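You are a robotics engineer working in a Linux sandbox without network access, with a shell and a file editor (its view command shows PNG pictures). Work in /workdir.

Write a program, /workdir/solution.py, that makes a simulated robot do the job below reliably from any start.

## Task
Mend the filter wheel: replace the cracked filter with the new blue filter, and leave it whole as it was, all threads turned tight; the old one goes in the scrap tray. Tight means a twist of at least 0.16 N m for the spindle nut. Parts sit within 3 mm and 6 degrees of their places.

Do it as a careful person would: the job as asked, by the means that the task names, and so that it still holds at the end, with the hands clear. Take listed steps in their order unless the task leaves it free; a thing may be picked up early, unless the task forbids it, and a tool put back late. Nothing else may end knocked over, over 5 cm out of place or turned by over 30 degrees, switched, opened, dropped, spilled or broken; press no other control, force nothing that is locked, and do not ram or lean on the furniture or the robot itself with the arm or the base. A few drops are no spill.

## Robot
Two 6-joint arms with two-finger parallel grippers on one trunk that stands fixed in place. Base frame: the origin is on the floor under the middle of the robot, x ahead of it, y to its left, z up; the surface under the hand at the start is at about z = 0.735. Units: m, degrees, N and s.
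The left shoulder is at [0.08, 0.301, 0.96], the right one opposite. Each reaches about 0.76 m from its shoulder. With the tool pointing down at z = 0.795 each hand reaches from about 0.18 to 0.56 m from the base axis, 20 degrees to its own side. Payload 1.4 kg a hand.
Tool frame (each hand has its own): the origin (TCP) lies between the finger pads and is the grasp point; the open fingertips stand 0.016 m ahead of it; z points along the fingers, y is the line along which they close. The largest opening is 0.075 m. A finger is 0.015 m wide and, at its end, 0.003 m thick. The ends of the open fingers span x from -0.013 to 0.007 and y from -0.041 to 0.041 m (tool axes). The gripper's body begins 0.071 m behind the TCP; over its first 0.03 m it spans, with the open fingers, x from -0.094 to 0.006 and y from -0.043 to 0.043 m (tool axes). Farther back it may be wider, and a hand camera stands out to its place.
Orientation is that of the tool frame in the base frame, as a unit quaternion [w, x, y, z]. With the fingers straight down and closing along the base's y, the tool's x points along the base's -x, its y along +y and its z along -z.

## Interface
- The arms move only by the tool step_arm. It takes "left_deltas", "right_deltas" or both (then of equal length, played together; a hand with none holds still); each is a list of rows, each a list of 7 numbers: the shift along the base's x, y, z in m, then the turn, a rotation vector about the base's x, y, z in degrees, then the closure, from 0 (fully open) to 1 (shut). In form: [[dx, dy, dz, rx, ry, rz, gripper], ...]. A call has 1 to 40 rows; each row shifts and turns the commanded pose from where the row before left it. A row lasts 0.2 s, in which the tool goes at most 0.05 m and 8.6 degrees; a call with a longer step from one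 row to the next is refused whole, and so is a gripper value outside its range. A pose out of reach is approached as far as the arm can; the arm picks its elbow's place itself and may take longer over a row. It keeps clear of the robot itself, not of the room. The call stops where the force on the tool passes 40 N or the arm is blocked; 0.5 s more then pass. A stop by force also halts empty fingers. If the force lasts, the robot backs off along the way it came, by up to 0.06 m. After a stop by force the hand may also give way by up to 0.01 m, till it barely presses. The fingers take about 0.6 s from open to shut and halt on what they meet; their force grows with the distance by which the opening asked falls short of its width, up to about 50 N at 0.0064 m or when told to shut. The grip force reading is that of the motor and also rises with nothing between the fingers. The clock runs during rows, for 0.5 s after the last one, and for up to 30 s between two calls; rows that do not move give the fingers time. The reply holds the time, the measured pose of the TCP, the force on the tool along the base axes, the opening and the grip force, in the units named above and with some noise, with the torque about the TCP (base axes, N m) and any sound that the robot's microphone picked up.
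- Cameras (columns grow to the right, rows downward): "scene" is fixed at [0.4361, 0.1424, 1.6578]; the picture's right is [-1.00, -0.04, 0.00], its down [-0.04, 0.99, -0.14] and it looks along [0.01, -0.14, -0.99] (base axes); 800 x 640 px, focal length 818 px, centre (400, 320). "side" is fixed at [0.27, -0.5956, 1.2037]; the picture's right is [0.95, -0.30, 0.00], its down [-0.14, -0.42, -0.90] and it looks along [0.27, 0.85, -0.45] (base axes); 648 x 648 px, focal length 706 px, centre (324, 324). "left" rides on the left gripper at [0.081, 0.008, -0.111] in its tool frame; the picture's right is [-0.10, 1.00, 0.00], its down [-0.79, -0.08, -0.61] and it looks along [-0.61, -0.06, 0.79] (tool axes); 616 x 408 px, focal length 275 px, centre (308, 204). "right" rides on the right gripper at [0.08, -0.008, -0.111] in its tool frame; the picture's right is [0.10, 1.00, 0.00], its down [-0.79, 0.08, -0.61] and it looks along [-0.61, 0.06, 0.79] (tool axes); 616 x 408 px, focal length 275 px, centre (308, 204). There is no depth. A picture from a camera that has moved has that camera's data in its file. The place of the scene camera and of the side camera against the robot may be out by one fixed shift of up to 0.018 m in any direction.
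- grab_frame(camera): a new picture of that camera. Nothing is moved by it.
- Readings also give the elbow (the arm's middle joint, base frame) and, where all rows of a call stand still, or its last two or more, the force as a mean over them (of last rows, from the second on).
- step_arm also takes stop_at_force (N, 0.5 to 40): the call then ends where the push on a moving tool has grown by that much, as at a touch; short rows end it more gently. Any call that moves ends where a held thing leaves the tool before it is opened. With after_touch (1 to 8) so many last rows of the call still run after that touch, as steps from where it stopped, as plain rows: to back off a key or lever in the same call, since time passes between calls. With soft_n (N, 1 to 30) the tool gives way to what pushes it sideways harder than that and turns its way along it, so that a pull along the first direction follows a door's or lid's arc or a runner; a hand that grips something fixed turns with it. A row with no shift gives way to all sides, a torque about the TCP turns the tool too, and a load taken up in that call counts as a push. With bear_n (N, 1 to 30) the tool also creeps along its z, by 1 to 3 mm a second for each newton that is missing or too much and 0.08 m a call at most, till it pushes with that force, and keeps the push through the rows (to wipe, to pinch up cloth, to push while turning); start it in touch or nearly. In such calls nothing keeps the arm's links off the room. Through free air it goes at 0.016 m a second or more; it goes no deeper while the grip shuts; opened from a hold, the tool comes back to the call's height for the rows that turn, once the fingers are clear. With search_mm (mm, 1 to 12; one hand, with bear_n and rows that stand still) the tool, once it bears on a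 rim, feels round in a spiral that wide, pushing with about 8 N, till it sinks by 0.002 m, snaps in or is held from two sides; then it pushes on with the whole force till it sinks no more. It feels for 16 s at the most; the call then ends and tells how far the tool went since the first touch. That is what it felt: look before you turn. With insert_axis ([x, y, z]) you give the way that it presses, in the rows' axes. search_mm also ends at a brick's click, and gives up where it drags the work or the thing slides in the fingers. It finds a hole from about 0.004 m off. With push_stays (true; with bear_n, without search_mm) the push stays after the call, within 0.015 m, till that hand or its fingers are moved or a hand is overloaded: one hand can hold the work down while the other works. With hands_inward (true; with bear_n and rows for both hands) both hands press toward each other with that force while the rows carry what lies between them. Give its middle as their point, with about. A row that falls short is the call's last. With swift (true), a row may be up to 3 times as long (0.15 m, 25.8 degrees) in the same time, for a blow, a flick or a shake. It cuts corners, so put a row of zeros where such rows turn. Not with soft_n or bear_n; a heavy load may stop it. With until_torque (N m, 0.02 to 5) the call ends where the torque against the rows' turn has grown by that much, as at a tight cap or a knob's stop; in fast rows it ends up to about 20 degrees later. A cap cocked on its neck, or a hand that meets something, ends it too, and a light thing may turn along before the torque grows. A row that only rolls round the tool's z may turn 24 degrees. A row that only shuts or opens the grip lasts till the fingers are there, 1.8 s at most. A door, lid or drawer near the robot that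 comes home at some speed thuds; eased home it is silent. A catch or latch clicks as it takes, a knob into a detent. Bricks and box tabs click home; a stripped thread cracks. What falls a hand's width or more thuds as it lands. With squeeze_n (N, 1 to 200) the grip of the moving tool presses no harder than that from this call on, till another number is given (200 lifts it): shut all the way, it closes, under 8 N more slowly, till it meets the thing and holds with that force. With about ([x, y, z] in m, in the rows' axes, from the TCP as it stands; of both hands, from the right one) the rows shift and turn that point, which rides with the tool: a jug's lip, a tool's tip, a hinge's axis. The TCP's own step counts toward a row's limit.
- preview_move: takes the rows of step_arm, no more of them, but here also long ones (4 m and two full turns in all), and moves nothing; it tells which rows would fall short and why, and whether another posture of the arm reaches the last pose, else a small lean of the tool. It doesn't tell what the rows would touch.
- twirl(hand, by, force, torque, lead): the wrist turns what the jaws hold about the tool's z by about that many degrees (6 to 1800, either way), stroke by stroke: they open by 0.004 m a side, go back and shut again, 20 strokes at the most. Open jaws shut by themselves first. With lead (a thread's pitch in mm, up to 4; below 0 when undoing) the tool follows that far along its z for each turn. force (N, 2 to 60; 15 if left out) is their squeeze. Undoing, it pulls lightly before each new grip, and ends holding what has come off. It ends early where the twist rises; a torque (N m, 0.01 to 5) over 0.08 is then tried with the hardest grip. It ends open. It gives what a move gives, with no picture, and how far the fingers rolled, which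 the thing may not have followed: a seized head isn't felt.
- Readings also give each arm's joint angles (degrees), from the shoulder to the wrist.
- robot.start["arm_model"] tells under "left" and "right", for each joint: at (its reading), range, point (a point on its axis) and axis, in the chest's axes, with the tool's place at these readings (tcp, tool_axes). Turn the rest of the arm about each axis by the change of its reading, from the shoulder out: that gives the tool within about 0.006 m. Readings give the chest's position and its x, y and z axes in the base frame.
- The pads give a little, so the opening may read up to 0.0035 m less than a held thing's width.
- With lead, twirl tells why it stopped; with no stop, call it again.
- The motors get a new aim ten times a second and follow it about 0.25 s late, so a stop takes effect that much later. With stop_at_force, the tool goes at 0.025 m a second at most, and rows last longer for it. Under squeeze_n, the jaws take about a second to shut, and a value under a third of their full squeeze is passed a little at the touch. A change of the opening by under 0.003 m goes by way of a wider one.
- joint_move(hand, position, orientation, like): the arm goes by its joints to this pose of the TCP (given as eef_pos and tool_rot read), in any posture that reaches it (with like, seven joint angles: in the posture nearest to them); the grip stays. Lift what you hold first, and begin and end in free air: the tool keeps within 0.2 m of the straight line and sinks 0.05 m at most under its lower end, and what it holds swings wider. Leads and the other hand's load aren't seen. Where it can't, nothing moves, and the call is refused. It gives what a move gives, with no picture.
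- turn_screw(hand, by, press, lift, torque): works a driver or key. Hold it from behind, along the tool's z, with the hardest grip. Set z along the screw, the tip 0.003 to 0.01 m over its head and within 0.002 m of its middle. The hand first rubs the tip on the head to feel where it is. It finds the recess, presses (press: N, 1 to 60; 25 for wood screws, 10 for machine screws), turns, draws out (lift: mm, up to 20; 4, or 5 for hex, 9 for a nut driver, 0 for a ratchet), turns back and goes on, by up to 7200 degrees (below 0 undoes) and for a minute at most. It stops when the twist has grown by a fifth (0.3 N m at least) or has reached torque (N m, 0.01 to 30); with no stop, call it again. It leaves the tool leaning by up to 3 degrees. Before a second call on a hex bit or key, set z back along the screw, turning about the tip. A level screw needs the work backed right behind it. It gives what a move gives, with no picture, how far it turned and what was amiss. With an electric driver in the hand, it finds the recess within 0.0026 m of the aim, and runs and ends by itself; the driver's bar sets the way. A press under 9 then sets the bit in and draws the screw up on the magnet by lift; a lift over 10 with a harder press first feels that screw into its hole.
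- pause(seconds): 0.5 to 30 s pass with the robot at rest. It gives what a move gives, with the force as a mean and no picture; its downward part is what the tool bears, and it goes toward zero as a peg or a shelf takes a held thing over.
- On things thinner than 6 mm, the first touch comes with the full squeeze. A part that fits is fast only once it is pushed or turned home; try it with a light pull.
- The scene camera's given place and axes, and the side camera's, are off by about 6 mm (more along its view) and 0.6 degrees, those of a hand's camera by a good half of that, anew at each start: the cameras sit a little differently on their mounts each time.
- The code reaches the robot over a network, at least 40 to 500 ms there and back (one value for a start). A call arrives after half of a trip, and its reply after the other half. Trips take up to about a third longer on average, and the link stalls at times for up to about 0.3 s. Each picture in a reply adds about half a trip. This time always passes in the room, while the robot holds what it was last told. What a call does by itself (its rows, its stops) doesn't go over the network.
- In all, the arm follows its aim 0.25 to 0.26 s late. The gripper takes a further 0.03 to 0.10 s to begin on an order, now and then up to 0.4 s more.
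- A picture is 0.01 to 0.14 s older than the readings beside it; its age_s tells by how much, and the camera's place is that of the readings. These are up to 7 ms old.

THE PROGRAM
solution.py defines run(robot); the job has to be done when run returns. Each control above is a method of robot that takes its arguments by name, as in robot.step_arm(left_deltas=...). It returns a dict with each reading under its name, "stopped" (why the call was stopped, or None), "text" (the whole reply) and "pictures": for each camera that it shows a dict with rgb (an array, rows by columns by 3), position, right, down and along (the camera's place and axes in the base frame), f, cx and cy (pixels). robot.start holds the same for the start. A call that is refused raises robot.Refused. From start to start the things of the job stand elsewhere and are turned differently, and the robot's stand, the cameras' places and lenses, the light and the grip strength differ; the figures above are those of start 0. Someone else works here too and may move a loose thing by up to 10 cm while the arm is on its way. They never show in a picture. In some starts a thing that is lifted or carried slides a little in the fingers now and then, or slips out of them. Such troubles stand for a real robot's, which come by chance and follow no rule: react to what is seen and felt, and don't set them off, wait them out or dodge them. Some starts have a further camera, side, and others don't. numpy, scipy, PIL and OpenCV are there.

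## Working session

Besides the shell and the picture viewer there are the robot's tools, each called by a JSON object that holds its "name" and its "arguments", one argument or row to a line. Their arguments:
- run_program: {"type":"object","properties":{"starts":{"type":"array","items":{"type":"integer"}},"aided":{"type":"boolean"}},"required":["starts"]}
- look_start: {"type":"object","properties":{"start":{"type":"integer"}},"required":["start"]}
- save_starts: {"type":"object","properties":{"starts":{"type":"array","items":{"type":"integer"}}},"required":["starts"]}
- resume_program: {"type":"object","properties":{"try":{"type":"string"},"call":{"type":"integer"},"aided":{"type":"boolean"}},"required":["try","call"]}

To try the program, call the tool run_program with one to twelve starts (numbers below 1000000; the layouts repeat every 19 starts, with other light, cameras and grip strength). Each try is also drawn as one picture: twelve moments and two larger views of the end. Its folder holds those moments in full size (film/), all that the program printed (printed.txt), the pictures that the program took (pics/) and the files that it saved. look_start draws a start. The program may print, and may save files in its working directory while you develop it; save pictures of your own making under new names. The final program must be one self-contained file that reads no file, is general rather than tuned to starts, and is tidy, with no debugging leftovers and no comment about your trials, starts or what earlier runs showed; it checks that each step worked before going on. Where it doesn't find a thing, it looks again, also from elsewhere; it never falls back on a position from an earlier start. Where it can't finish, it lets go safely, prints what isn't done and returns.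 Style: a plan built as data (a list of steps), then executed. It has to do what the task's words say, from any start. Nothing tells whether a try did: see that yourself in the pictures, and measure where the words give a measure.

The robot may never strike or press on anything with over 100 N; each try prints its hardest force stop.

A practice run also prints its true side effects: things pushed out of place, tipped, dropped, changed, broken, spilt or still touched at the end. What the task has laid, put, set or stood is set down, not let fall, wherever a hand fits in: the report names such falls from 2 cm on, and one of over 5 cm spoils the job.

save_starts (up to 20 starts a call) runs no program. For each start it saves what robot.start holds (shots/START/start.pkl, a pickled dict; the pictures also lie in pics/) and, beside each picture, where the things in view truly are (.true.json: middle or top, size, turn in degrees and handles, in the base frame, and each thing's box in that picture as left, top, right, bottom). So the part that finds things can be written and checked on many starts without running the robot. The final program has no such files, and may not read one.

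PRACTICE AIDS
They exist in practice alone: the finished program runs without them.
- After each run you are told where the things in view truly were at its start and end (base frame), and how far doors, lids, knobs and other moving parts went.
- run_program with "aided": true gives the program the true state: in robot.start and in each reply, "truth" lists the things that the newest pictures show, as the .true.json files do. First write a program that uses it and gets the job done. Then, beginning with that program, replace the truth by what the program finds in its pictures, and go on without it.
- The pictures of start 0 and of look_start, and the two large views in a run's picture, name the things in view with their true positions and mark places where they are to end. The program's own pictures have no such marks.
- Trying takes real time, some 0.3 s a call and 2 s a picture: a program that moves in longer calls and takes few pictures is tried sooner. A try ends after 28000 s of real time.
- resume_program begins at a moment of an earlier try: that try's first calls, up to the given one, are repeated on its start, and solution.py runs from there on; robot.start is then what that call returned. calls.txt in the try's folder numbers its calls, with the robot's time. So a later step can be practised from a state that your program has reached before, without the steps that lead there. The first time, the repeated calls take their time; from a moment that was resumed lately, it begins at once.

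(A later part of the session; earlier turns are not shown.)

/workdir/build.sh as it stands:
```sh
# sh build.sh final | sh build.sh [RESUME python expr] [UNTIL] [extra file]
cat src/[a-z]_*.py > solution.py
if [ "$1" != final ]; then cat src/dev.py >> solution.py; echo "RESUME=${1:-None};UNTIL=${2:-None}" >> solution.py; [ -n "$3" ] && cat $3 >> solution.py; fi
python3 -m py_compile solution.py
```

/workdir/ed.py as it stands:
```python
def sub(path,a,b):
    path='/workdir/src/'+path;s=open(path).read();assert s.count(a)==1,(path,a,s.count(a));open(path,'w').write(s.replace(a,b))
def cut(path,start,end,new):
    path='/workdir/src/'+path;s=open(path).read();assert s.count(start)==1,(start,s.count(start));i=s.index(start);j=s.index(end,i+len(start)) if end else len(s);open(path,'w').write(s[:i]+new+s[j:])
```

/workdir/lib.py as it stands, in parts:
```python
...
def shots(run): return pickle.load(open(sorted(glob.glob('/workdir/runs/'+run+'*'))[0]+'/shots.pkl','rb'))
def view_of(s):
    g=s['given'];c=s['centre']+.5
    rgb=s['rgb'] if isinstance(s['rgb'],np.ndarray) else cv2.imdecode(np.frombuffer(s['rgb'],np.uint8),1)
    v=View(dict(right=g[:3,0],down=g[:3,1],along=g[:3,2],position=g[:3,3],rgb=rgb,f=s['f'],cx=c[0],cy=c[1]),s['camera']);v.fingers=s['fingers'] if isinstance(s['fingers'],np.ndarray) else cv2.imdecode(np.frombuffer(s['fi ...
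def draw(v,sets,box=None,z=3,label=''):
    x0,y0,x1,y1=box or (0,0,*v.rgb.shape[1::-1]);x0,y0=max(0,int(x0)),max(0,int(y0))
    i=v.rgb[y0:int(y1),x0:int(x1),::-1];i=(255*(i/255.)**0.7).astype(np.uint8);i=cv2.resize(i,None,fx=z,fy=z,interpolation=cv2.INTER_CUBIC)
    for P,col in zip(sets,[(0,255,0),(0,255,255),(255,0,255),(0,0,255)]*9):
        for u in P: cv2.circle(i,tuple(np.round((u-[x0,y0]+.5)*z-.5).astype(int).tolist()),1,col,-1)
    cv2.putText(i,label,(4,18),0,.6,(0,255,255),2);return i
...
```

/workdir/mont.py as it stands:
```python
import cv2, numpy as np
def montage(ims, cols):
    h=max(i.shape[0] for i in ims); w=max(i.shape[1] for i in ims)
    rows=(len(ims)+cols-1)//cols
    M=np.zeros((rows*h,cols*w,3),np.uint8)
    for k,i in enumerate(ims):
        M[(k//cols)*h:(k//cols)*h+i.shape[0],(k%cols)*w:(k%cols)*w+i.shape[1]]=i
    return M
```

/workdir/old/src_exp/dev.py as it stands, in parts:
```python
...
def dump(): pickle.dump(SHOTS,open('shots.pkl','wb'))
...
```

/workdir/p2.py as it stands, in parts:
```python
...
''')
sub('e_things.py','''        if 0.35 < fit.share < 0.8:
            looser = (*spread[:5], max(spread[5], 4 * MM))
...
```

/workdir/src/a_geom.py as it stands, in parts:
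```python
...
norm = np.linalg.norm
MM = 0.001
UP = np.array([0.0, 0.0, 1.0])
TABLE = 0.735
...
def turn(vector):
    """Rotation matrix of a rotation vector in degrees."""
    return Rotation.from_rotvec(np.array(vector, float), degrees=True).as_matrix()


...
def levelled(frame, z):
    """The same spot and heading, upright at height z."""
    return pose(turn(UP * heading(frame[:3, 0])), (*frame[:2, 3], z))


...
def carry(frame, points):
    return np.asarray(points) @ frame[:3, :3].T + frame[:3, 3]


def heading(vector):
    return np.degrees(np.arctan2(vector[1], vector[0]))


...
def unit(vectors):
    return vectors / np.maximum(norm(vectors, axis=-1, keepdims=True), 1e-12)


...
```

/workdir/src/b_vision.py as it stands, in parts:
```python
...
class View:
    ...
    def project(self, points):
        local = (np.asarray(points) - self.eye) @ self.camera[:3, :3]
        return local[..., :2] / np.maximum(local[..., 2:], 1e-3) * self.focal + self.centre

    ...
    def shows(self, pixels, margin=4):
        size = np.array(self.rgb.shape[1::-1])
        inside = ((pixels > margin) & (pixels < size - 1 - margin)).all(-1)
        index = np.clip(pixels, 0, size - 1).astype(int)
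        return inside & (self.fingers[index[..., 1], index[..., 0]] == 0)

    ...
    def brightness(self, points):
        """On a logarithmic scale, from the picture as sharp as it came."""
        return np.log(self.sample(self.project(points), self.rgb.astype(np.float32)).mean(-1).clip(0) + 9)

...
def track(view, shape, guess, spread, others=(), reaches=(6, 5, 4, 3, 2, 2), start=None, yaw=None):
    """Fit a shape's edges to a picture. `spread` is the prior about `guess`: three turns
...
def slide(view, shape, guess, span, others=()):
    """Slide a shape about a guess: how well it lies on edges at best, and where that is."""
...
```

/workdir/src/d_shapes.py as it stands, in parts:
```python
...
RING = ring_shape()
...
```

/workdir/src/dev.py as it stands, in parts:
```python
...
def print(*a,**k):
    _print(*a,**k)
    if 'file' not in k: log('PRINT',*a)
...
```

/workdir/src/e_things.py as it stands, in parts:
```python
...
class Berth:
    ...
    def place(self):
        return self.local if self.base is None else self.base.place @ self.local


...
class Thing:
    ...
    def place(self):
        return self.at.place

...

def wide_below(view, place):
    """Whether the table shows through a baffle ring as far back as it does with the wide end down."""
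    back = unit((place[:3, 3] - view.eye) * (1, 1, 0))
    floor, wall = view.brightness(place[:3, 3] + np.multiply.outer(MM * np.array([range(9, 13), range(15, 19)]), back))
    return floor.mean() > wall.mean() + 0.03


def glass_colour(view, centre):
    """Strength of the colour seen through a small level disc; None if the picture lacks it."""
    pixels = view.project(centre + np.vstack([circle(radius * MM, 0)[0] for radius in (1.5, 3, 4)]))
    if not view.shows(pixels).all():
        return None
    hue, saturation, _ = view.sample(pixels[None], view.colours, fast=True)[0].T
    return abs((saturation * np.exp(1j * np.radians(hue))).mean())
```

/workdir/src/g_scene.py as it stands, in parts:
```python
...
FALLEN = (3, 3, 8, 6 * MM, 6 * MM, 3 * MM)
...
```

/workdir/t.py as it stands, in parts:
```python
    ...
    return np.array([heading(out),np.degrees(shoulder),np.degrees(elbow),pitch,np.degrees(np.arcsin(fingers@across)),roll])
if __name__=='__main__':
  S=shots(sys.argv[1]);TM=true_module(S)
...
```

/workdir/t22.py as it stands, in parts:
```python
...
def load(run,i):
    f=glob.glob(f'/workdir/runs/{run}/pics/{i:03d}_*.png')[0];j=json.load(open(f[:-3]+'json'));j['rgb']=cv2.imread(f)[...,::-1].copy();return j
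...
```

{"name": "run_program", "arguments": {
  "starts": [324,325,330,322,327,400,402,407],
  "aided": true
}}

```text
start 324: the program ran to its end; ended at 1246 s after 1027 calls; force stops 0; side effects: none; picture: runs/054_start324/film.png
truly, at the start (base frame, m): filter module middle [0.514, 0.092, 0.786], turned -55.0 degrees; blue filter middle [0.579, -0.062, 0.744], turned -6.0 degrees; baffle ring middle [0.477, 0.066, 0.786], turned -55.0 degrees; teal filter middle [0.518, 0.047, 0.776], turned -55.0 degrees; baffle ring middle [0.518, 0.047, 0.786], turned -55.0 degrees; green filter middle [0.555, 0.072, 0.776], turned -55.0 degrees; baffle ring middle [0.555, 0.072, 0.786], turned -55.0 degrees; yellow filter middle [0.551, 0.117, 0.776], turned -55.0 degrees; baffle ring middle [0.551, 0.117, 0.786], turned -55.0 degrees; red filter middle [0.51, 0.136, 0.776], turned -55.0 degrees; baffle ring middle [0.51, 0.136, 0.786], turned -55.0 degrees; purple filter middle [0.473, 0.111, 0.776], turned -55.0 degrees; baffle ring middle [0.473, 0.111, 0.786], turned -55.0 degrees; wheel cover middle [0.514, 0.092, 0.801], turned -55.0 degrees; belt pulley middle [0.514, 0.092, 0.818], turned -55.0 degrees; spindle nut middle [0.514, 0.092, 0.834], turned -55.0 degrees
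truly, at the end (base frame, m): filter module middle [0.514, 0.092, 0.786], turned -55.0 degrees; blue filter middle [0.293, 0.329, 0.744], turned 84.0 degrees; baffle ring middle [0.435, 0.339, 0.743], turned -64.0 degrees; teal filter middle [0.518, 0.047, 0.776], turned -55.0 degrees; baffle ring middle [0.518, 0.047, 0.786], turned -55.0 degrees; green filter middle [0.555, 0.072, 0.776], turned -55.0 degrees; baffle ring middle [0.554, 0.073, 0.786], turned -55.0 degrees; yellow filter middle [0.551, 0.117, 0.776], turned -55.0 degrees; baffle ring middle [0.551, 0.117, 0.786], turned -55.0 degrees; red filter middle [0.51, 0.136, 0.776], turned -55.0 degrees; baffle ring middle [0.511, 0.137, 0.786], turned -55.0 degrees; purple filter middle [0.473, 0.111, 0.776], turned -55.0 degrees; baffle ring middle [0.474, 0.111, 0.786], turned -55.0 degrees; wheel cover middle [0.311, 0.218, 0.745], turned -56.0 degrees; belt pulley middle [0.314, 0.416, 0.742], turned -55.0 degrees; spindle nut middle [0.343, 0.333, 0.744], turned -123.0 degrees
set aside wheel cover: the wheel cover slipped out of the fingers
laid baffle ring 1 seen 1 0.64 90
laid baffle ring 2 seen 2 0.8 180
rescued baffle ring True 0
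laid spindle nut 1 seen 1 0.62 90
laid spindle nut 2 seen 2 0.65 180
rescued spindle nut True 0
laid new filter 1 seen 1 0.76 90
retry the fingers do not get round the new filter
laid new filter 2 seen 2 0.85 180
rescued new filter True 0
Done t=1246 calls=1027 pics=239

start 325: the program ran to its end; ended at 1764 s after 1001 calls; force stops 0; side effects: none; picture: runs/054_start325/film.png
truly, at the start (base frame, m): filter module middle [0.512, 0.176, 0.786], turned -125.0 degrees; blue filter middle [0.564, -0.073, 0.744], turned 121.0 degrees; baffle ring middle [0.476, 0.202, 0.786], turned -125.0 degrees; teal filter middle [0.472, 0.157, 0.776], turned -125.0 degrees; baffle ring middle [0.472, 0.157, 0.786], turned -125.0 degrees; green filter middle [0.509, 0.132, 0.776], turned -125.0 degrees; baffle ring middle [0.509, 0.132, 0.786], turned -125.0 degrees; yellow filter middle [0.549, 0.151, 0.776], turned -125.0 degrees; baffle ring middle [0.549, 0.151, 0.786], turned -125.0 degrees; red filter middle [0.553, 0.195, 0.776], turned -125.0 degrees; baffle ring middle [0.553, 0.195, 0.786], turned -125.0 degrees; purple filter middle [0.516, 0.221, 0.776], turned -125.0 degrees; baffle ring middle [0.516, 0.221, 0.786], turned -125.0 degrees; wheel cover middle [0.512, 0.176, 0.801], turned -125.0 degrees; belt pulley middle [0.512, 0.176, 0.818], turned -125.0 degrees; spindle nut middle [0.512, 0.176, 0.834], turned -125.0 degrees
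truly, at the end (base frame, m): filter module middle [0.512, 0.176, 0.786], turned -125.0 degrees; blue filter middle [0.327, 0.156, 0.744], turned 130.0 degrees; baffle ring middle [0.283, 0.501, 0.743], turned 107.0 degrees; teal filter middle [0.472, 0.157, 0.776], turned -125.0 degrees; baffle ring middle [0.472, 0.157, 0.786], turned -125.0 degrees; green filter middle [0.509, 0.132, 0.776], turned -125.0 degrees; baffle ring middle [0.509, 0.132, 0.786], turned -125.0 degrees; yellow filter middle [0.549, 0.151, 0.776], turned -125.0 degrees; baffle ring middle [0.549, 0.151, 0.786], turned -125.0 degrees; red filter middle [0.553, 0.195, 0.776], turned -125.0 degrees; baffle ring middle [0.553, 0.195, 0.786], turned -125.0 degrees; purple filter middle [0.516, 0.221, 0.776], turned -125.0 degrees; baffle ring middle [0.516, 0.221, 0.786], turned -125.0 degrees; wheel cover middle [0.496, 0.405, 0.745], turned -125.0 degrees; belt pulley middle [0.314, 0.3, 0.742], turned -125.0 degrees; spindle nut middle [0.372, 0.376, 0.744], turned -15.0 degrees
laid baffle ring 1 seen 1 0.59 90
laid baffle ring 2 seen 2 0.8 180
rescued baffle ring True 0
laid spindle nut 1 seen 1 0.65 90
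laid spindle nut 2 seen 2 0.58 180
rescued spindle nut True 0
laid new filter 1 seen 1 0.81 90
laid new filter 2 seen 2 0.81 180
rescued new filter True 0
Done t=1763 calls=1001 pics=237

start 330: the program ran to its end; ended at 1040 s after 737 calls; force stops 0; side effects: none; picture: runs/054_start330/film.png
truly, at the start (base frame, m): filter module middle [0.528, 0.209, 0.786], turned -24.0 degrees; blue filter middle [0.381, 0.11, 0.744], turned 146.0 degrees; baffle ring middle [0.51, 0.167, 0.786], turned -24.0 degrees; teal filter middle [0.555, 0.172, 0.776], turned -24.0 degrees; baffle ring middle [0.555, 0.172, 0.786], turned -24.0 degrees; green filter middle [0.573, 0.213, 0.776], turned -24.0 degrees; baffle ring middle [0.573, 0.213, 0.786], turned -24.0 degrees; yellow filter middle [0.547, 0.25, 0.776], turned -24.0 degrees; baffle ring middle [0.547, 0.25, 0.786], turned -24.0 degrees; red filter middle [0.502, 0.245, 0.776], turned -24.0 degrees; baffle ring middle [0.502, 0.245, 0.786], turned -24.0 degrees; purple filter middle [0.484, 0.204, 0.776], turned -24.0 degrees; baffle ring middle [0.484, 0.204, 0.786], turned -24.0 degrees; wheel cover middle [0.528, 0.209, 0.801], turned -24.0 degrees; belt pulley middle [0.528, 0.209, 0.818], turned -24.0 degrees; spindle nut middle [0.528, 0.209, 0.834], turned -24.0 degrees
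truly, at the end (base frame, m): filter module middle [0.528, 0.209, 0.786], turned -24.0 degrees; blue filter middle [0.383, 0.111, 0.744], turned 156.0 degrees; baffle ring middle [0.326, 0.426, 0.743], turned -44.0 degrees; teal filter middle [0.555, 0.172, 0.776], turned -24.0 degrees; baffle ring middle [0.555, 0.172, 0.786], turned -24.0 degrees; green filter middle [0.573, 0.213, 0.776], turned -24.0 degrees; baffle ring middle [0.573, 0.213, 0.786], turned -24.0 degrees; yellow filter middle [0.547, 0.25, 0.776], turned -24.0 degrees; baffle ring middle [0.547, 0.249, 0.786], turned -24.0 degrees; red filter middle [0.502, 0.245, 0.776], turned -24.0 degrees; baffle ring middle [0.502, 0.245, 0.786], turned -24.0 degrees; purple filter middle [0.484, 0.204, 0.776], turned -24.0 degrees; baffle ring middle [0.484, 0.203, 0.786], turned -24.0 degrees; wheel cover middle [0.451, 0.456, 0.745], turned -24.0 degrees; belt pulley middle [0.33, 0.289, 0.742], turned -24.0 degrees; spindle nut middle [0.355, 0.426, 0.744], turned -74.0 degrees
laid baffle ring 1 seen 1 0.7 90
laid baffle ring 2 seen 2 0.82 180
rescued baffle ring True 0
lay failed spindle nut the spindle nut slipped out of the fingers
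laid new filter 1 seen 1 0.82 90
laid new filter 2 seen 2 0.84 180
rescued new filter True 0
Done t=1040 calls=737 pics=171

start 322: the program ran to its end; ended at 1168 s after 854 calls; force stops 0; side effects: none; picture: runs/054_start322/film.png
truly, at the start (base frame, m): filter module middle [0.457, 0.169, 0.786], turned -85.0 degrees; blue filter middle [0.535, -0.04, 0.744], turned 107.0 degrees; baffle ring middle [0.412, 0.165, 0.786], turned -85.0 degrees; teal filter middle [0.438, 0.128, 0.776], turned -85.0 degrees; baffle ring middle [0.438, 0.128, 0.786], turned -85.0 degrees; green filter middle [0.483, 0.132, 0.776], turned -85.0 degrees; baffle ring middle [0.483, 0.132, 0.786], turned -85.0 degrees; yellow filter middle [0.502, 0.173, 0.776], turned -85.0 degrees; baffle ring middle [0.502, 0.173, 0.786], turned -85.0 degrees; red filter middle [0.476, 0.21, 0.776], turned -85.0 degrees; baffle ring middle [0.476, 0.21, 0.786], turned -85.0 degrees; purple filter middle [0.431, 0.206, 0.776], turned -85.0 degrees; baffle ring middle [0.431, 0.206, 0.786], turned -85.0 degrees; wheel cover middle [0.457, 0.169, 0.801], turned -85.0 degrees; belt pulley middle [0.457, 0.169, 0.818], turned -85.0 degrees; spindle nut middle [0.457, 0.169, 0.834], turned -85.0 degrees
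truly, at the end (base frame, m): filter module middle [0.457, 0.169, 0.786], turned -85.0 degrees; blue filter middle [0.398, 0.324, 0.744], turned 117.0 degrees; baffle ring middle [0.327, 0.449, 0.743], turned 44.0 degrees; teal filter middle [0.438, 0.128, 0.776], turned -85.0 degrees; baffle ring middle [0.438, 0.128, 0.786], turned -85.0 degrees; green filter middle [0.483, 0.132, 0.776], turned -85.0 degrees; baffle ring middle [0.482, 0.132, 0.786], turned -85.0 degrees; yellow filter middle [0.502, 0.173, 0.776], turned -85.0 degrees; baffle ring middle [0.502, 0.173, 0.786], turned -85.0 degrees; red filter middle [0.476, 0.21, 0.776], turned -85.0 degrees; baffle ring middle [0.476, 0.209, 0.786], turned -85.0 degrees; purple filter middle [0.431, 0.206, 0.776], turned -85.0 degrees; baffle ring middle [0.431, 0.205, 0.786], turned -85.0 degrees; wheel cover middle [0.493, 0.426, 0.745], turned -85.0 degrees; belt pulley middle [0.311, 0.315, 0.742], turned -85.0 degrees; spindle nut middle [0.375, 0.388, 0.744], turned -13.0 degrees
laid baffle ring 1 seen 1 0.68 90
laid baffle ring 2 seen 0 0.82 180
rescued baffle ring True 180
laid spindle nut 1 seen 1 0.61 90
laid spindle nut 2 seen 2 0.67 180
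rescued spindle nut True 0
laid new filter 1 seen 1 0.78 90
laid new filter 2 seen 2 0.83 180
rescued new filter True 0
Done t=1168 calls=854 pics=196

start 327: the program ran to its end; ended at 1303 s after 891 calls; force stops 0; side effects: none; picture: runs/054_start327/film.png
truly, at the start (base frame, m): filter module middle [0.539, 0.208, 0.786], turned -97.0 degrees; blue filter middle [0.534, 0.041, 0.744], turned 63.0 degrees; baffle ring middle [0.494, 0.214, 0.786], turned -97.0 degrees; teal filter middle [0.511, 0.172, 0.776], turned -97.0 degrees; baffle ring middle [0.511, 0.172, 0.786], turned -97.0 degrees; green filter middle [0.556, 0.166, 0.776], turned -97.0 degrees; baffle ring middle [0.556, 0.166, 0.786], turned -97.0 degrees; yellow filter middle [0.583, 0.202, 0.776], turned -97.0 degrees; baffle ring middle [0.583, 0.202, 0.786], turned -97.0 degrees; red filter middle [0.566, 0.244, 0.776], turned -97.0 degrees; baffle ring middle [0.566, 0.244, 0.786], turned -97.0 degrees; purple filter middle [0.521, 0.249, 0.776], turned -97.0 degrees; baffle ring middle [0.521, 0.249, 0.786], turned -97.0 degrees; wheel cover middle [0.539, 0.208, 0.801], turned -97.0 degrees; belt pulley middle [0.539, 0.208, 0.818], turned -97.0 degrees; spindle nut middle [0.539, 0.208, 0.834], turned -97.0 degrees
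truly, at the end (base frame, m): filter module middle [0.539, 0.208, 0.786], turned -97.0 degrees; blue filter middle [0.409, -0.001, 0.744], turned 14.0 degrees; baffle ring middle [0.395, 0.413, 0.743], turned -93.0 degrees; teal filter middle [0.511, 0.172, 0.776], turned -97.0 degrees; baffle ring middle [0.512, 0.172, 0.786], turned -97.0 degrees; green filter middle [0.556, 0.166, 0.776], turned -97.0 degrees; baffle ring middle [0.556, 0.167, 0.786], turned -97.0 degrees; yellow filter middle [0.583, 0.202, 0.776], turned -97.0 degrees; baffle ring middle [0.583, 0.202, 0.786], turned -97.0 degrees; red filter middle [0.566, 0.244, 0.776], turned -97.0 degrees; baffle ring middle [0.566, 0.243, 0.786], turned -97.0 degrees; purple filter middle [0.521, 0.249, 0.776], turned -97.0 degrees; baffle ring middle [0.521, 0.249, 0.786], turned -97.0 degrees; wheel cover middle [0.282, 0.163, 0.745], turned -99.0 degrees; belt pulley middle [0.312, 0.416, 0.742], turned -57.0 degrees; spindle nut middle [0.362, 0.359, 0.748], turned 111.0 degrees
laid baffle ring 1 seen 1 0.68 90
laid baffle ring 2 seen 2 0.81 180
rescued baffle ring True 0
laid spindle nut 1 seen 1 0.65 90
retry the spindle nut slipped out of the fingers
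retry the spindle nut is not where it was
retry the spindle nut has moved
lay failed spindle nut lay
retry the new filter met nothing to stand on
laid new filter 1 seen 1 0.76 90
laid new filter 2 seen 2 0.8 180
rescued new filter True 0
Done t=1302 calls=891 pics=213

start 400: the program ran to its end; ended at 1177 s after 926 calls; force stops 0; side effects: none; picture: runs/054_start400/film.png
truly, at the start (base frame, m): filter module middle [0.514, 0.092, 0.786], turned -55.0 degrees; blue filter middle [0.579, -0.062, 0.744], turned -6.0 degrees; baffle ring middle [0.477, 0.066, 0.786], turned -55.0 degrees; teal filter middle [0.518, 0.047, 0.776], turned -55.0 degrees; baffle ring middle [0.518, 0.047, 0.786], turned -55.0 degrees; green filter middle [0.555, 0.072, 0.776], turned -55.0 degrees; baffle ring middle [0.555, 0.072, 0.786], turned -55.0 degrees; yellow filter middle [0.551, 0.117, 0.776], turned -55.0 degrees; baffle ring middle [0.551, 0.117, 0.786], turned -55.0 degrees; red filter middle [0.51, 0.136, 0.776], turned -55.0 degrees; baffle ring middle [0.51, 0.136, 0.786], turned -55.0 degrees; purple filter middle [0.473, 0.111, 0.776], turned -55.0 degrees; baffle ring middle [0.473, 0.111, 0.786], turned -55.0 degrees; wheel cover middle [0.514, 0.092, 0.801], turned -55.0 degrees; belt pulley middle [0.514, 0.092, 0.818], turned -55.0 degrees; spindle nut middle [0.514, 0.092, 0.834], turned -55.0 degrees
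truly, at the end (base frame, m): filter module middle [0.514, 0.092, 0.786], turned -55.0 degrees; blue filter middle [0.289, 0.138, 0.744], turned -26.0 degrees; baffle ring middle [0.404, 0.292, 0.743], turned 113.0 degrees; teal filter middle [0.518, 0.047, 0.776], turned -55.0 degrees; baffle ring middle [0.518, 0.047, 0.786], turned -55.0 degrees; green filter middle [0.555, 0.072, 0.776], turned -55.0 degrees; baffle ring middle [0.554, 0.073, 0.786], turned -55.0 degrees; yellow filter middle [0.551, 0.117, 0.776], turned -55.0 degrees; baffle ring middle [0.551, 0.117, 0.786], turned -55.0 degrees; red filter middle [0.51, 0.136, 0.776], turned -55.0 degrees; baffle ring middle [0.51, 0.136, 0.786], turned -55.0 degrees; purple filter middle [0.473, 0.111, 0.776], turned -55.0 degrees; baffle ring middle [0.474, 0.111, 0.786], turned -55.0 degrees; wheel cover middle [0.46, 0.435, 0.745], turned -55.0 degrees; belt pulley middle [0.298, 0.296, 0.742], turned -55.0 degrees; spindle nut middle [0.349, 0.364, 0.744], turned -158.0 degrees
laid baffle ring 1 seen 1 0.58 90
laid baffle ring 2 seen 0 0.78 180
rescued baffle ring True 180
laid spindle nut 1 seen 1 0.57 90
laid spindle nut 2 seen 2 0.62 180
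rescued spindle nut True 0
laid new filter 1 seen 1 0.74 90
laid new filter 2 seen 2 0.82 180
rescued new filter True 0
Done t=1177 calls=926 pics=209

start 402: the program ran to its end; ended at 1328 s after 984 calls; force stops 0; side effects: none; picture: runs/054_start402/film.png
truly, at the start (base frame, m): filter module middle [0.531, 0.198, 0.786], turned -142.0 degrees; blue filter middle [0.496, -0.033, 0.744], turned -43.0 degrees; baffle ring middle [0.503, 0.233, 0.786], turned -142.0 degrees; teal filter middle [0.486, 0.191, 0.776], turned -142.0 degrees; baffle ring middle [0.486, 0.191, 0.786], turned -142.0 degrees; green filter middle [0.514, 0.156, 0.776], turned -142.0 degrees; baffle ring middle [0.514, 0.156, 0.786], turned -142.0 degrees; yellow filter middle [0.559, 0.162, 0.776], turned -142.0 degrees; baffle ring middle [0.559, 0.162, 0.786], turned -142.0 degrees; red filter middle [0.575, 0.204, 0.776], turned -142.0 degrees; baffle ring middle [0.575, 0.204, 0.786], turned -142.0 degrees; purple filter middle [0.548, 0.239, 0.776], turned -142.0 degrees; baffle ring middle [0.548, 0.239, 0.786], turned -142.0 degrees; wheel cover middle [0.531, 0.198, 0.801], turned -142.0 degrees; belt pulley middle [0.531, 0.198, 0.818], turned -142.0 degrees; spindle nut middle [0.531, 0.198, 0.834], turned -142.0 degrees
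truly, at the end (base frame, m): filter module middle [0.531, 0.198, 0.786], turned -142.0 degrees; blue filter middle [0.372, 0.271, 0.744], turned -31.0 degrees; baffle ring middle [0.26, 0.301, 0.743], turned -154.0 degrees; teal filter middle [0.487, 0.191, 0.776], turned -142.0 degrees; baffle ring middle [0.487, 0.191, 0.786], turned -142.0 degrees; green filter middle [0.514, 0.156, 0.776], turned -142.0 degrees; baffle ring middle [0.514, 0.156, 0.786], turned -142.0 degrees; yellow filter middle [0.559, 0.162, 0.776], turned -142.0 degrees; baffle ring middle [0.558, 0.163, 0.786], turned -141.0 degrees; red filter middle [0.575, 0.204, 0.776], turned -142.0 degrees; baffle ring middle [0.575, 0.204, 0.786], turned -142.0 degrees; purple filter middle [0.547, 0.239, 0.776], turned -142.0 degrees; baffle ring middle [0.547, 0.239, 0.786], turned -142.0 degrees; wheel cover middle [0.449, 0.432, 0.745], turned -142.0 degrees; belt pulley middle [0.296, 0.404, 0.742], turned -140.0 degrees; spindle nut middle [0.35, 0.346, 0.744], turned -94.0 degrees
laid baffle ring 1 seen 1 0.65 90
laid baffle ring 2 seen 2 0.76 180
rescue baffle ring: the fingers do not get round the baffle ring
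rescue baffle ring: the fingers do not get round the baffle ring
rescued baffle ring True 180
laid spindle nut 1 seen 1 0.65 90
laid spindle nut 2 seen 2 0.69 180
rescued spindle nut True 0
laid new filter 1 seen 1 0.79 90
laid new filter 2 seen 2 0.83 180
rescued new filter True 0
Done t=1328 calls=984 pics=242

start 407: the program ran to its end; ended at 1163 s after 866 calls; force stops 0; side effects: none; picture: runs/054_start407/film.png
truly, at the start (base frame, m): filter module middle [0.495, 0.144, 0.786], turned -87.0 degrees; blue filter middle [0.54, -0.018, 0.744], turned 46.0 degrees; baffle ring middle [0.45, 0.141, 0.786], turned -87.0 degrees; teal filter middle [0.475, 0.103, 0.776], turned -87.0 degrees; baffle ring middle [0.475, 0.103, 0.786], turned -87.0 degrees; green filter middle [0.52, 0.106, 0.776], turned -87.0 degrees; baffle ring middle [0.52, 0.106, 0.786], turned -87.0 degrees; yellow filter middle [0.54, 0.146, 0.776], turned -87.0 degrees; baffle ring middle [0.54, 0.146, 0.786], turned -87.0 degrees; red filter middle [0.516, 0.184, 0.776], turned -87.0 degrees; baffle ring middle [0.516, 0.184, 0.786], turned -87.0 degrees; purple filter middle [0.471, 0.181, 0.776], turned -87.0 degrees; baffle ring middle [0.471, 0.181, 0.786], turned -87.0 degrees; wheel cover middle [0.495, 0.144, 0.801], turned -87.0 degrees; belt pulley middle [0.495, 0.144, 0.818], turned -87.0 degrees; spindle nut middle [0.495, 0.144, 0.834], turned -87.0 degrees
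truly, at the end (base frame, m): filter module middle [0.495, 0.143, 0.786], turned -87.0 degrees; blue filter middle [0.285, 0.106, 0.744], turned 53.0 degrees; baffle ring middle [0.43, 0.384, 0.743], turned 175.0 degrees; teal filter middle [0.475, 0.103, 0.776], turned -87.0 degrees; baffle ring middle [0.475, 0.104, 0.786], turned -87.0 degrees; green filter middle [0.52, 0.106, 0.776], turned -87.0 degrees; baffle ring middle [0.519, 0.106, 0.786], turned -87.0 degrees; yellow filter middle [0.54, 0.146, 0.776], turned -87.0 degrees; baffle ring middle [0.54, 0.146, 0.786], turned -87.0 degrees; red filter middle [0.516, 0.184, 0.776], turned -87.0 degrees; baffle ring middle [0.516, 0.183, 0.786], turned -87.0 degrees; purple filter middle [0.471, 0.181, 0.776], turned -87.0 degrees; baffle ring middle [0.471, 0.181, 0.786], turned -87.0 degrees; wheel cover middle [0.297, 0.261, 0.745], turned -87.0 degrees; belt pulley middle [0.289, 0.44, 0.742], turned -87.0 degrees; spindle nut middle [0.344, 0.374, 0.744], turned 68.0 degrees
laid baffle ring 1 seen 1 0.74 90
laid baffle ring 2 seen 2 0.84 180
rescued baffle ring True 180
laid spindle nut 1 seen 1 0.63 90
laid spindle nut 2 seen 2 0.67 180
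rescued spindle nut True 0
laid new filter 1 seen 1 0.83 90
laid new filter 2 seen 2 0.82 180
rescued new filter True 0
Done t=1162 calls=866 pics=202
```

```bash
cd /workdir && cat > t46.py <<'E'
from lib import *
cases=[]
for d in sorted(glob.glob('runs/054*/shots.pkl')):
    run=d.split('/')[1];S=pickle.load(open(d,'rb'))
    for k,s in enumerate(S):
        T=[t for t in s['truth'] if t['name']=='baffle ring' and t['centre'][2]<.746 and (t['tilt']<3 or t['tilt']>177)]
        if T and s['tag'][0]=='l' and 'baffle ring' in s['places']:
            v=view_of(s);p=s['places']['baffle ring'][0]
            if norm(p[:2,3]-T[0]['centre'][:2])<.05 and norm(v.eye-p[:3,3])<.25 and v.shows(v.project(p[None,:3,3]))[0] and (s['tag'][2:] in('examine','aim') or 'ring' in s['tag']):
                cases.append((run[9:],k,s,T[0]['tilt']))
pickle.dump(cases,open('ring_cases.pkl','wb'));print(len(cases))
ims=[]
for r,k,s,t in cases:
    if 'data:baffle' in s['tag']:
        v=view_of(s);p=s['places']['baffle ring'][0][:3,3]+UP*.008;c=v.project(p);h=int(275*.026/norm(v.eye-p))
        i=draw(v,[],(c[0]-h,c[1]-h,c[0]+h,c[1]+h),2);i=cv2.resize(i,(160,160));e=unit(v.eye-p)
        cv2.putText(i,f"{r} {t} {np.degrees(np.arccos(e[2])):.0f}",(2,12),0,.4,(0,255,255),1);ims.append(i)
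cv2.imwrite('v/a.png',montage(ims[:60],10))
E
python3 t46.py
```

```text
377
```

View /workdir/v/a.png

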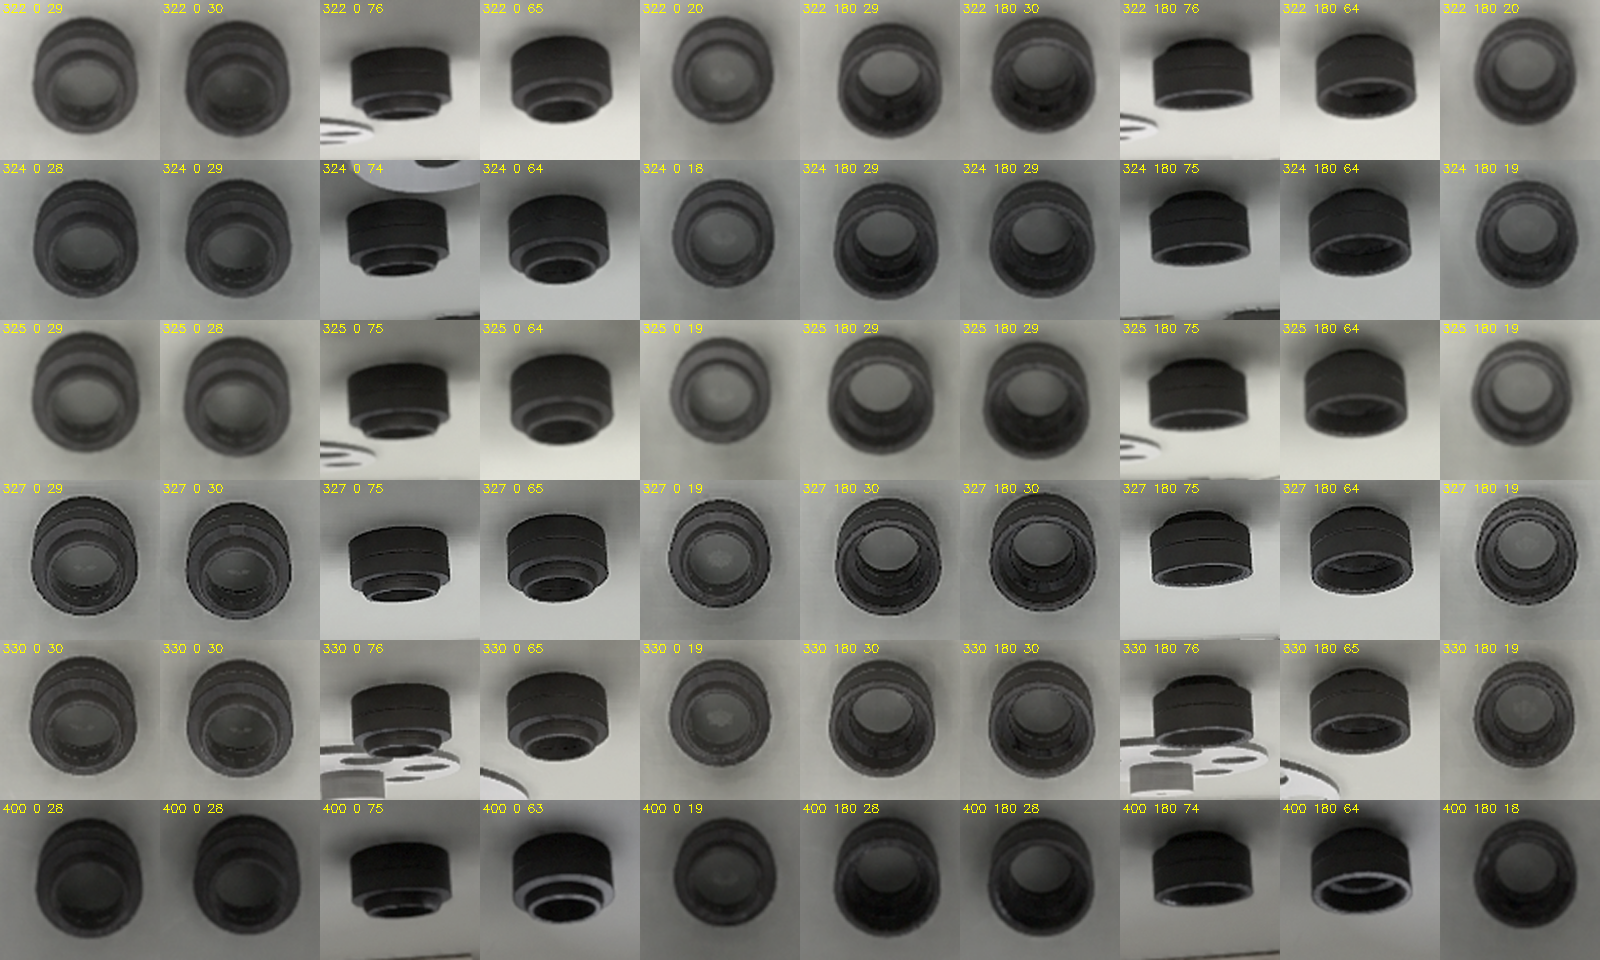

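```bash
cd /workdir && cat > t48.py <<'E'
from lib import *
cases=pickle.load(open('ring_cases.pkl','rb'));rng=np.random.default_rng(0)
def offs(view,place,lat=(-3,0,3)):
    back=unit((place[:3,3]-view.eye)*(1,1,0));s=np.arange(-12,12.1,.5)
    pts=carry(place,UP*8.5*MM)+MM*(np.multiply.outer(s,back)[:,None]+np.multiply.outer(lat,np.cross(back,UP)))
    L=view.brightness(pts).mean(1);w=np.maximum(L-(L.min()+L.max())/2,0);w2=np.maximum(L-L.mean(),0);w3=L>L.mean()
    return np.average(s,weights=w),np.average(s,weights=w2),np.average(s,weights=w3),np.average(s,weights=L>L.min()+.35*np.ptp(L))
R=[]
for r,k,s,t in cases:
    v=view_of(s);p=levelled(s['places']['baffle ring'][0],TABLE);th=np.degrees(np.arccos(unit(v.eye-p[:3,3])[2]))
    if th>50: continue
    g=slide(v,RING,p,14*MM)[1];f=track(v,RING,slide(v,RING,g,7*MM)[1],FALLEN)
    if f.share<.6: continue
    R.append((t>90,th,f.share,wide_below(v,f.place),*offs(v,f.place)))
R=np.array(R)
for a,b in((0,15),(15,25),(25,33),(33,41),(41,50)):
  for inv_ in(0,1):
    Q=R[(R[:,0]==inv_)&(R[:,1]>=a)&(R[:,1]<b)]
    if len(Q): print(a,b,inv_,len(Q),'old up',Q[:,3].mean().round(2),'min',Q[:,4:].min(0),'mean',Q[:,4:].mean(0),'max',Q[:,4:].max(0))
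E
python3 t48.py; grep -n "def brightness" -A4 src/b_vision.py
```

```text
15 25 0 8 old up 1.0 min [-3.13 -3.09 -3.19 -1.12] mean [-1.91 -2.04 -2.06 -0.73] max [-1.56 -1.65 -1.62 -0.07]
15 25 1 8 old up 0.5 min [-4.96 -5.57 -3.75 -3.75] mean [-3.95 -4.23 -3.32 -3.19] max [-3.31 -3.49 -3.   -1.05]
25 33 0 25 old up 1.0 min [-5.15 -4.94 -3.75 -3.34] mean [-1.77 -1.86 -1.38 -1.42] max [-0.18  0.28  0.25 -0.68]
25 33 1 48 old up 0.19 min [-8.22 -7.98 -6.25 -5.25] mean [-5.82 -5.91 -5.14 -4.32] max [-4.21 -3.97 -4.29 -1.5 ]
33 41 1 20 old up 0.1 min [-7.53 -7.48 -6.75 -7.  ] mean [-6.73 -6.82 -6.15 -4.02] max [-5.83 -6.1  -4.26 -2.62]
41 50 0 13 old up 1.0 min [-4.75 -4.74 -5.12 -4.75] mean [-3.91 -4.08 -3.77 -1.97] max [-1.12 -1.28  0.13  1.39]
41 50 1 21 old up 0.0 min [-9.19 -8.55 -7.56 -8.07] mean [-6.73 -6.62 -5.42 -3.63] max [-5.83 -5.71 -0.72  0.  ]
42:    def brightness(self, points):
43-        """On a logarithmic scale, from the picture as sharp as it came."""
44-        return np.log(self.sample(self.project(points), self.rgb.astype(np.float32)).mean(-1).clip(0) + 9)
45-
46-    @cached_property
```

```bash
cd /workdir && cat > t49.py <<'E'
from lib import *
cases=pickle.load(open('ring_cases.pkl','rb'));D=[]
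for r,k,s,t in cases:
    v=view_of(s);p=levelled(s['places']['baffle ring'][0],TABLE);th=np.degrees(np.arccos(unit(v.eye-p[:3,3])[2]))
    if th>66: continue
    g=slide(v,RING,p,14*MM)[1];f=track(v,RING,slide(v,RING,g,7*MM)[1],FALLEN)
    if f.share>.6: D.append((t>90,th,v,f,r))
if __name__=='__main__':
  ims=[]
  for c in (0,1):
    Q=sorted([d for d in D if d[0]==c and d[1]>15],key=lambda d:d[1]);Q=[Q[int(i)] for i in np.linspace(0,len(Q)-1,30)]
    for _,th,v,f,r in Q:
        back=unit((f.place[:3,3]-v.eye)*(1,1,0));s=np.arange(-25,25,1/3)
        pts=carry(f.place,UP*8.5*MM)+MM*(np.multiply.outer(-s,back)[:,None]+np.multiply.outer(s,np.cross(back,UP)))
        L=v.brightness(pts);core=L[45:105,45:105];i=np.clip((L-core.min())/np.ptp(core)*230,0,255).astype(np.uint8);i=np.dstack([i]*3);i[75,::6]=(0,255,0)
        cv2.putText(i,f"{r} {c} {th:.0f}",(2,12),0,.4,(0,0,255),1);ims.append(i)
  cv2.imwrite('v/a.png',montage(ims,10))
E
python3 t49.py
```

```text
(no output)
```

View /workdir/v/a.png

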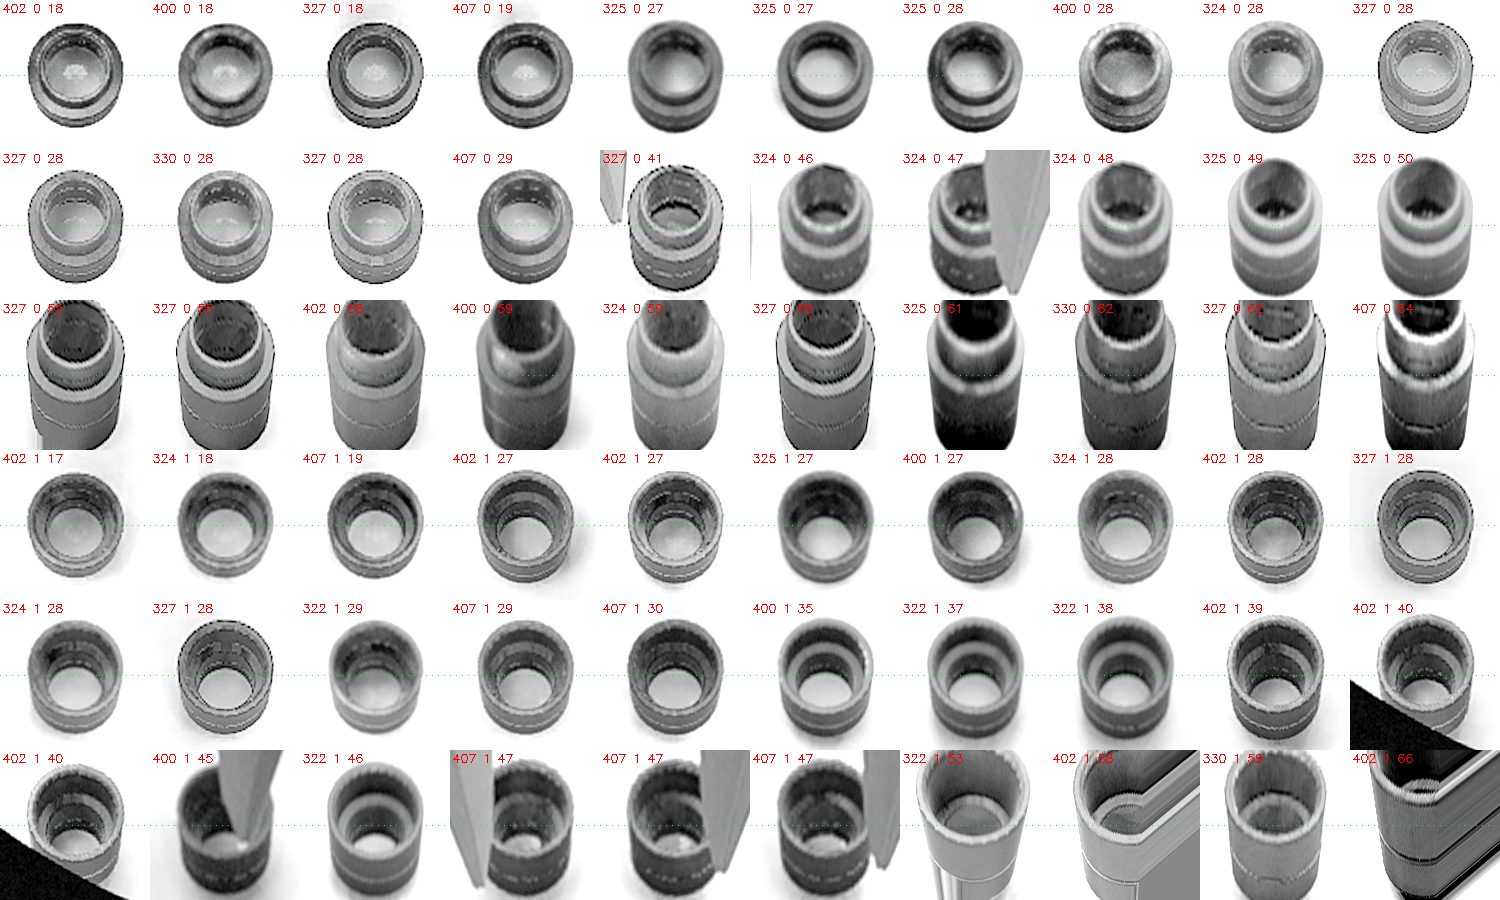

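```bash
cd /workdir && cat > t50.py <<'E'
from t49 import *
rs=np.arange(6,17.1,.5)
def prof(v,place):
    yaw=heading(place[:3,3]-v.eye);arc=np.array([turn(UP*(yaw+a))[:,0] for a in range(-40,41,10)])
    P=np.multiply.outer(rs*MM,arc)
    return v.brightness(place[:3,3]+P).mean(1),v.brightness(carry(place,UP*17*MM)-P).mean(1)
D=[d for d in D if 15<d[1]<44]
P=np.array([prof(d[2],d[3].place) for d in D]);y=np.array([d[0] for d in D]);th=np.array([d[1] for d in D])
print(rs)
for k in(0,1):
    for c in(0,1): m=(y==c)&(th>25)&(th<33);print('far' if k==0 else 'near',c,(P[m,k]-P[m,k,-1:]).mean(0))
def at(k,r): return P[:,k,int((r-6)*2)]
res=[]
for a,b,c in product((7,8,9),(10.5,11,11.5,12,12.5),(14,15,16)):
  for a2,b2,c2 in product((8,9),(11.5,12,12.5,13),(15,16)):
    F=(2*at(0,b)-at(0,a)-at(0,c))-(2*at(1,b2)-at(1,a2)-at(1,c2))
    res.append((F[~y].min()-F[y].max(),(a,b,c,a2,b2,c2),F[~y].min(),F[~y].mean(),F[y].max(),F[y].mean()))
res.sort(reverse=True)
for r in res[:6]+[r for r in res if r[1][:3]==r[1][3:]][:5]: print(r[1],np.round([r[0],*r[2:]],2))
E
python3 t50.py
```

```text
[ 6.   6.5  7.   7.5  8.   8.5  9.   9.5 10.  10.5 11.  11.5 12.  12.5 13.  13.5 14.  14.5 15.  15.5 16.  16.5 17. ]
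far 0 [ 0.56  0.55  0.57  0.57  0.52  0.47  0.45  0.43  0.41  0.38  0.36  0.34  0.32  0.33  0.32  0.14 -0.05 -0.05 -0.07 -0.08 -0.07 -0.05  0.  ]
far 1 [ 0.73  0.74  0.76  0.67  0.26 -0.22 -0.27 -0.12  0.05  0.01 -0.08 -0.05 -0.03 -0.08 -0.12 -0.1  -0.04 -0.02 -0.03 -0.03  0.02  0.06  0.  ]
near 0 [ 0.18  0.18  0.19  0.2   0.2   0.2   0.21  0.22  0.18  0.09  0.17  0.05 -0.24 -0.33 -0.36 -0.4  -0.41 -0.27 -0.06 -0.   -0.01  0.01  0.  ]
near 1 [-0.06 -0.03 -0.02 -0.    0.02  0.03  0.05  0.07  0.09  0.11  0.11  0.12  0.12  0.12  0.08  0.05  0.08  0.03  0.02 -0.07 -0.14 -0.04  0.  ]
(7, 11, 15, 8, 13, 15) [ 0.7   0.45  1.12 -0.25 -1.03]
(8, 11, 14, 8, 13, 16) [ 0.66  0.67  1.22  0.01 -0.59]
(7, 11, 15, 9, 13, 15) [ 0.65  0.46  1.12 -0.19 -0.97]
(7, 12.5, 15, 9, 13, 15) [ 0.64  0.47  1.02 -0.17 -0.95]
(7, 11.5, 15, 9, 13, 15) [ 0.63  0.45  1.09 -0.18 -0.95]
(8, 11, 16, 8, 12.5, 16) [ 0.62  0.53  1.17 -0.1  -0.75]
(8, 12.5, 16, 8, 12.5, 16) [ 0.44  0.51  1.08  0.07 -0.72]
(8, 12.5, 15, 8, 12.5, 15) [ 0.22  0.43  1.05  0.21 -0.6 ]
(8, 12, 16, 8, 12, 16) [ 0.11  0.24  0.96  0.13 -0.7 ]
(9, 12.5, 15, 9, 12.5, 15) [-0.03  0.53  1.12  0.56 -0.12]
(9, 12, 16, 9, 12, 16) [-0.04  0.34  1.03  0.38 -0.22]
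```

```bash
cd /workdir && cat > e10.py <<'E'
from ed import *
cut('e_things.py','def wide_below(view, place):','def glass_colour','''def wide_below(view, place):
    """Whether the table, seen through a baffle ring, shows the wide end of its bore at the foot and not on top."""
    arc = MM * np.array([turn(UP * (heading(place[:3, 3] - view.eye) + aside))[:, 0] for aside in range(-40, 41, 10)])
    foot = view.brightness(place[:3, 3] + np.multiply.outer((7, 11, 15), arc))
    top = view.brightness(carry(place, UP * 17 * MM) - np.multiply.outer((8, 13, 15), arc))
    return (foot - top).mean(1) @ (-1, 2, -1) > 0.15


''')
E
python3 e10.py; python3 t48.py | cut -c1-30; sh build.sh None None x_drop2.py; echo "ATTEMPTS=8" >> solution.py
```

```text
15 25 0 8 old up 1.0 min [-3.1
15 25 1 8 old up 0.0 min [-4.9
25 33 0 25 old up 1.0 min [-5.
25 33 1 48 old up 0.0 min [-8.
33 41 1 20 old up 0.0 min [-7.
41 50 0 13 old up 0.69 min [-4
41 50 1 21 old up 0.19 min [-9
```

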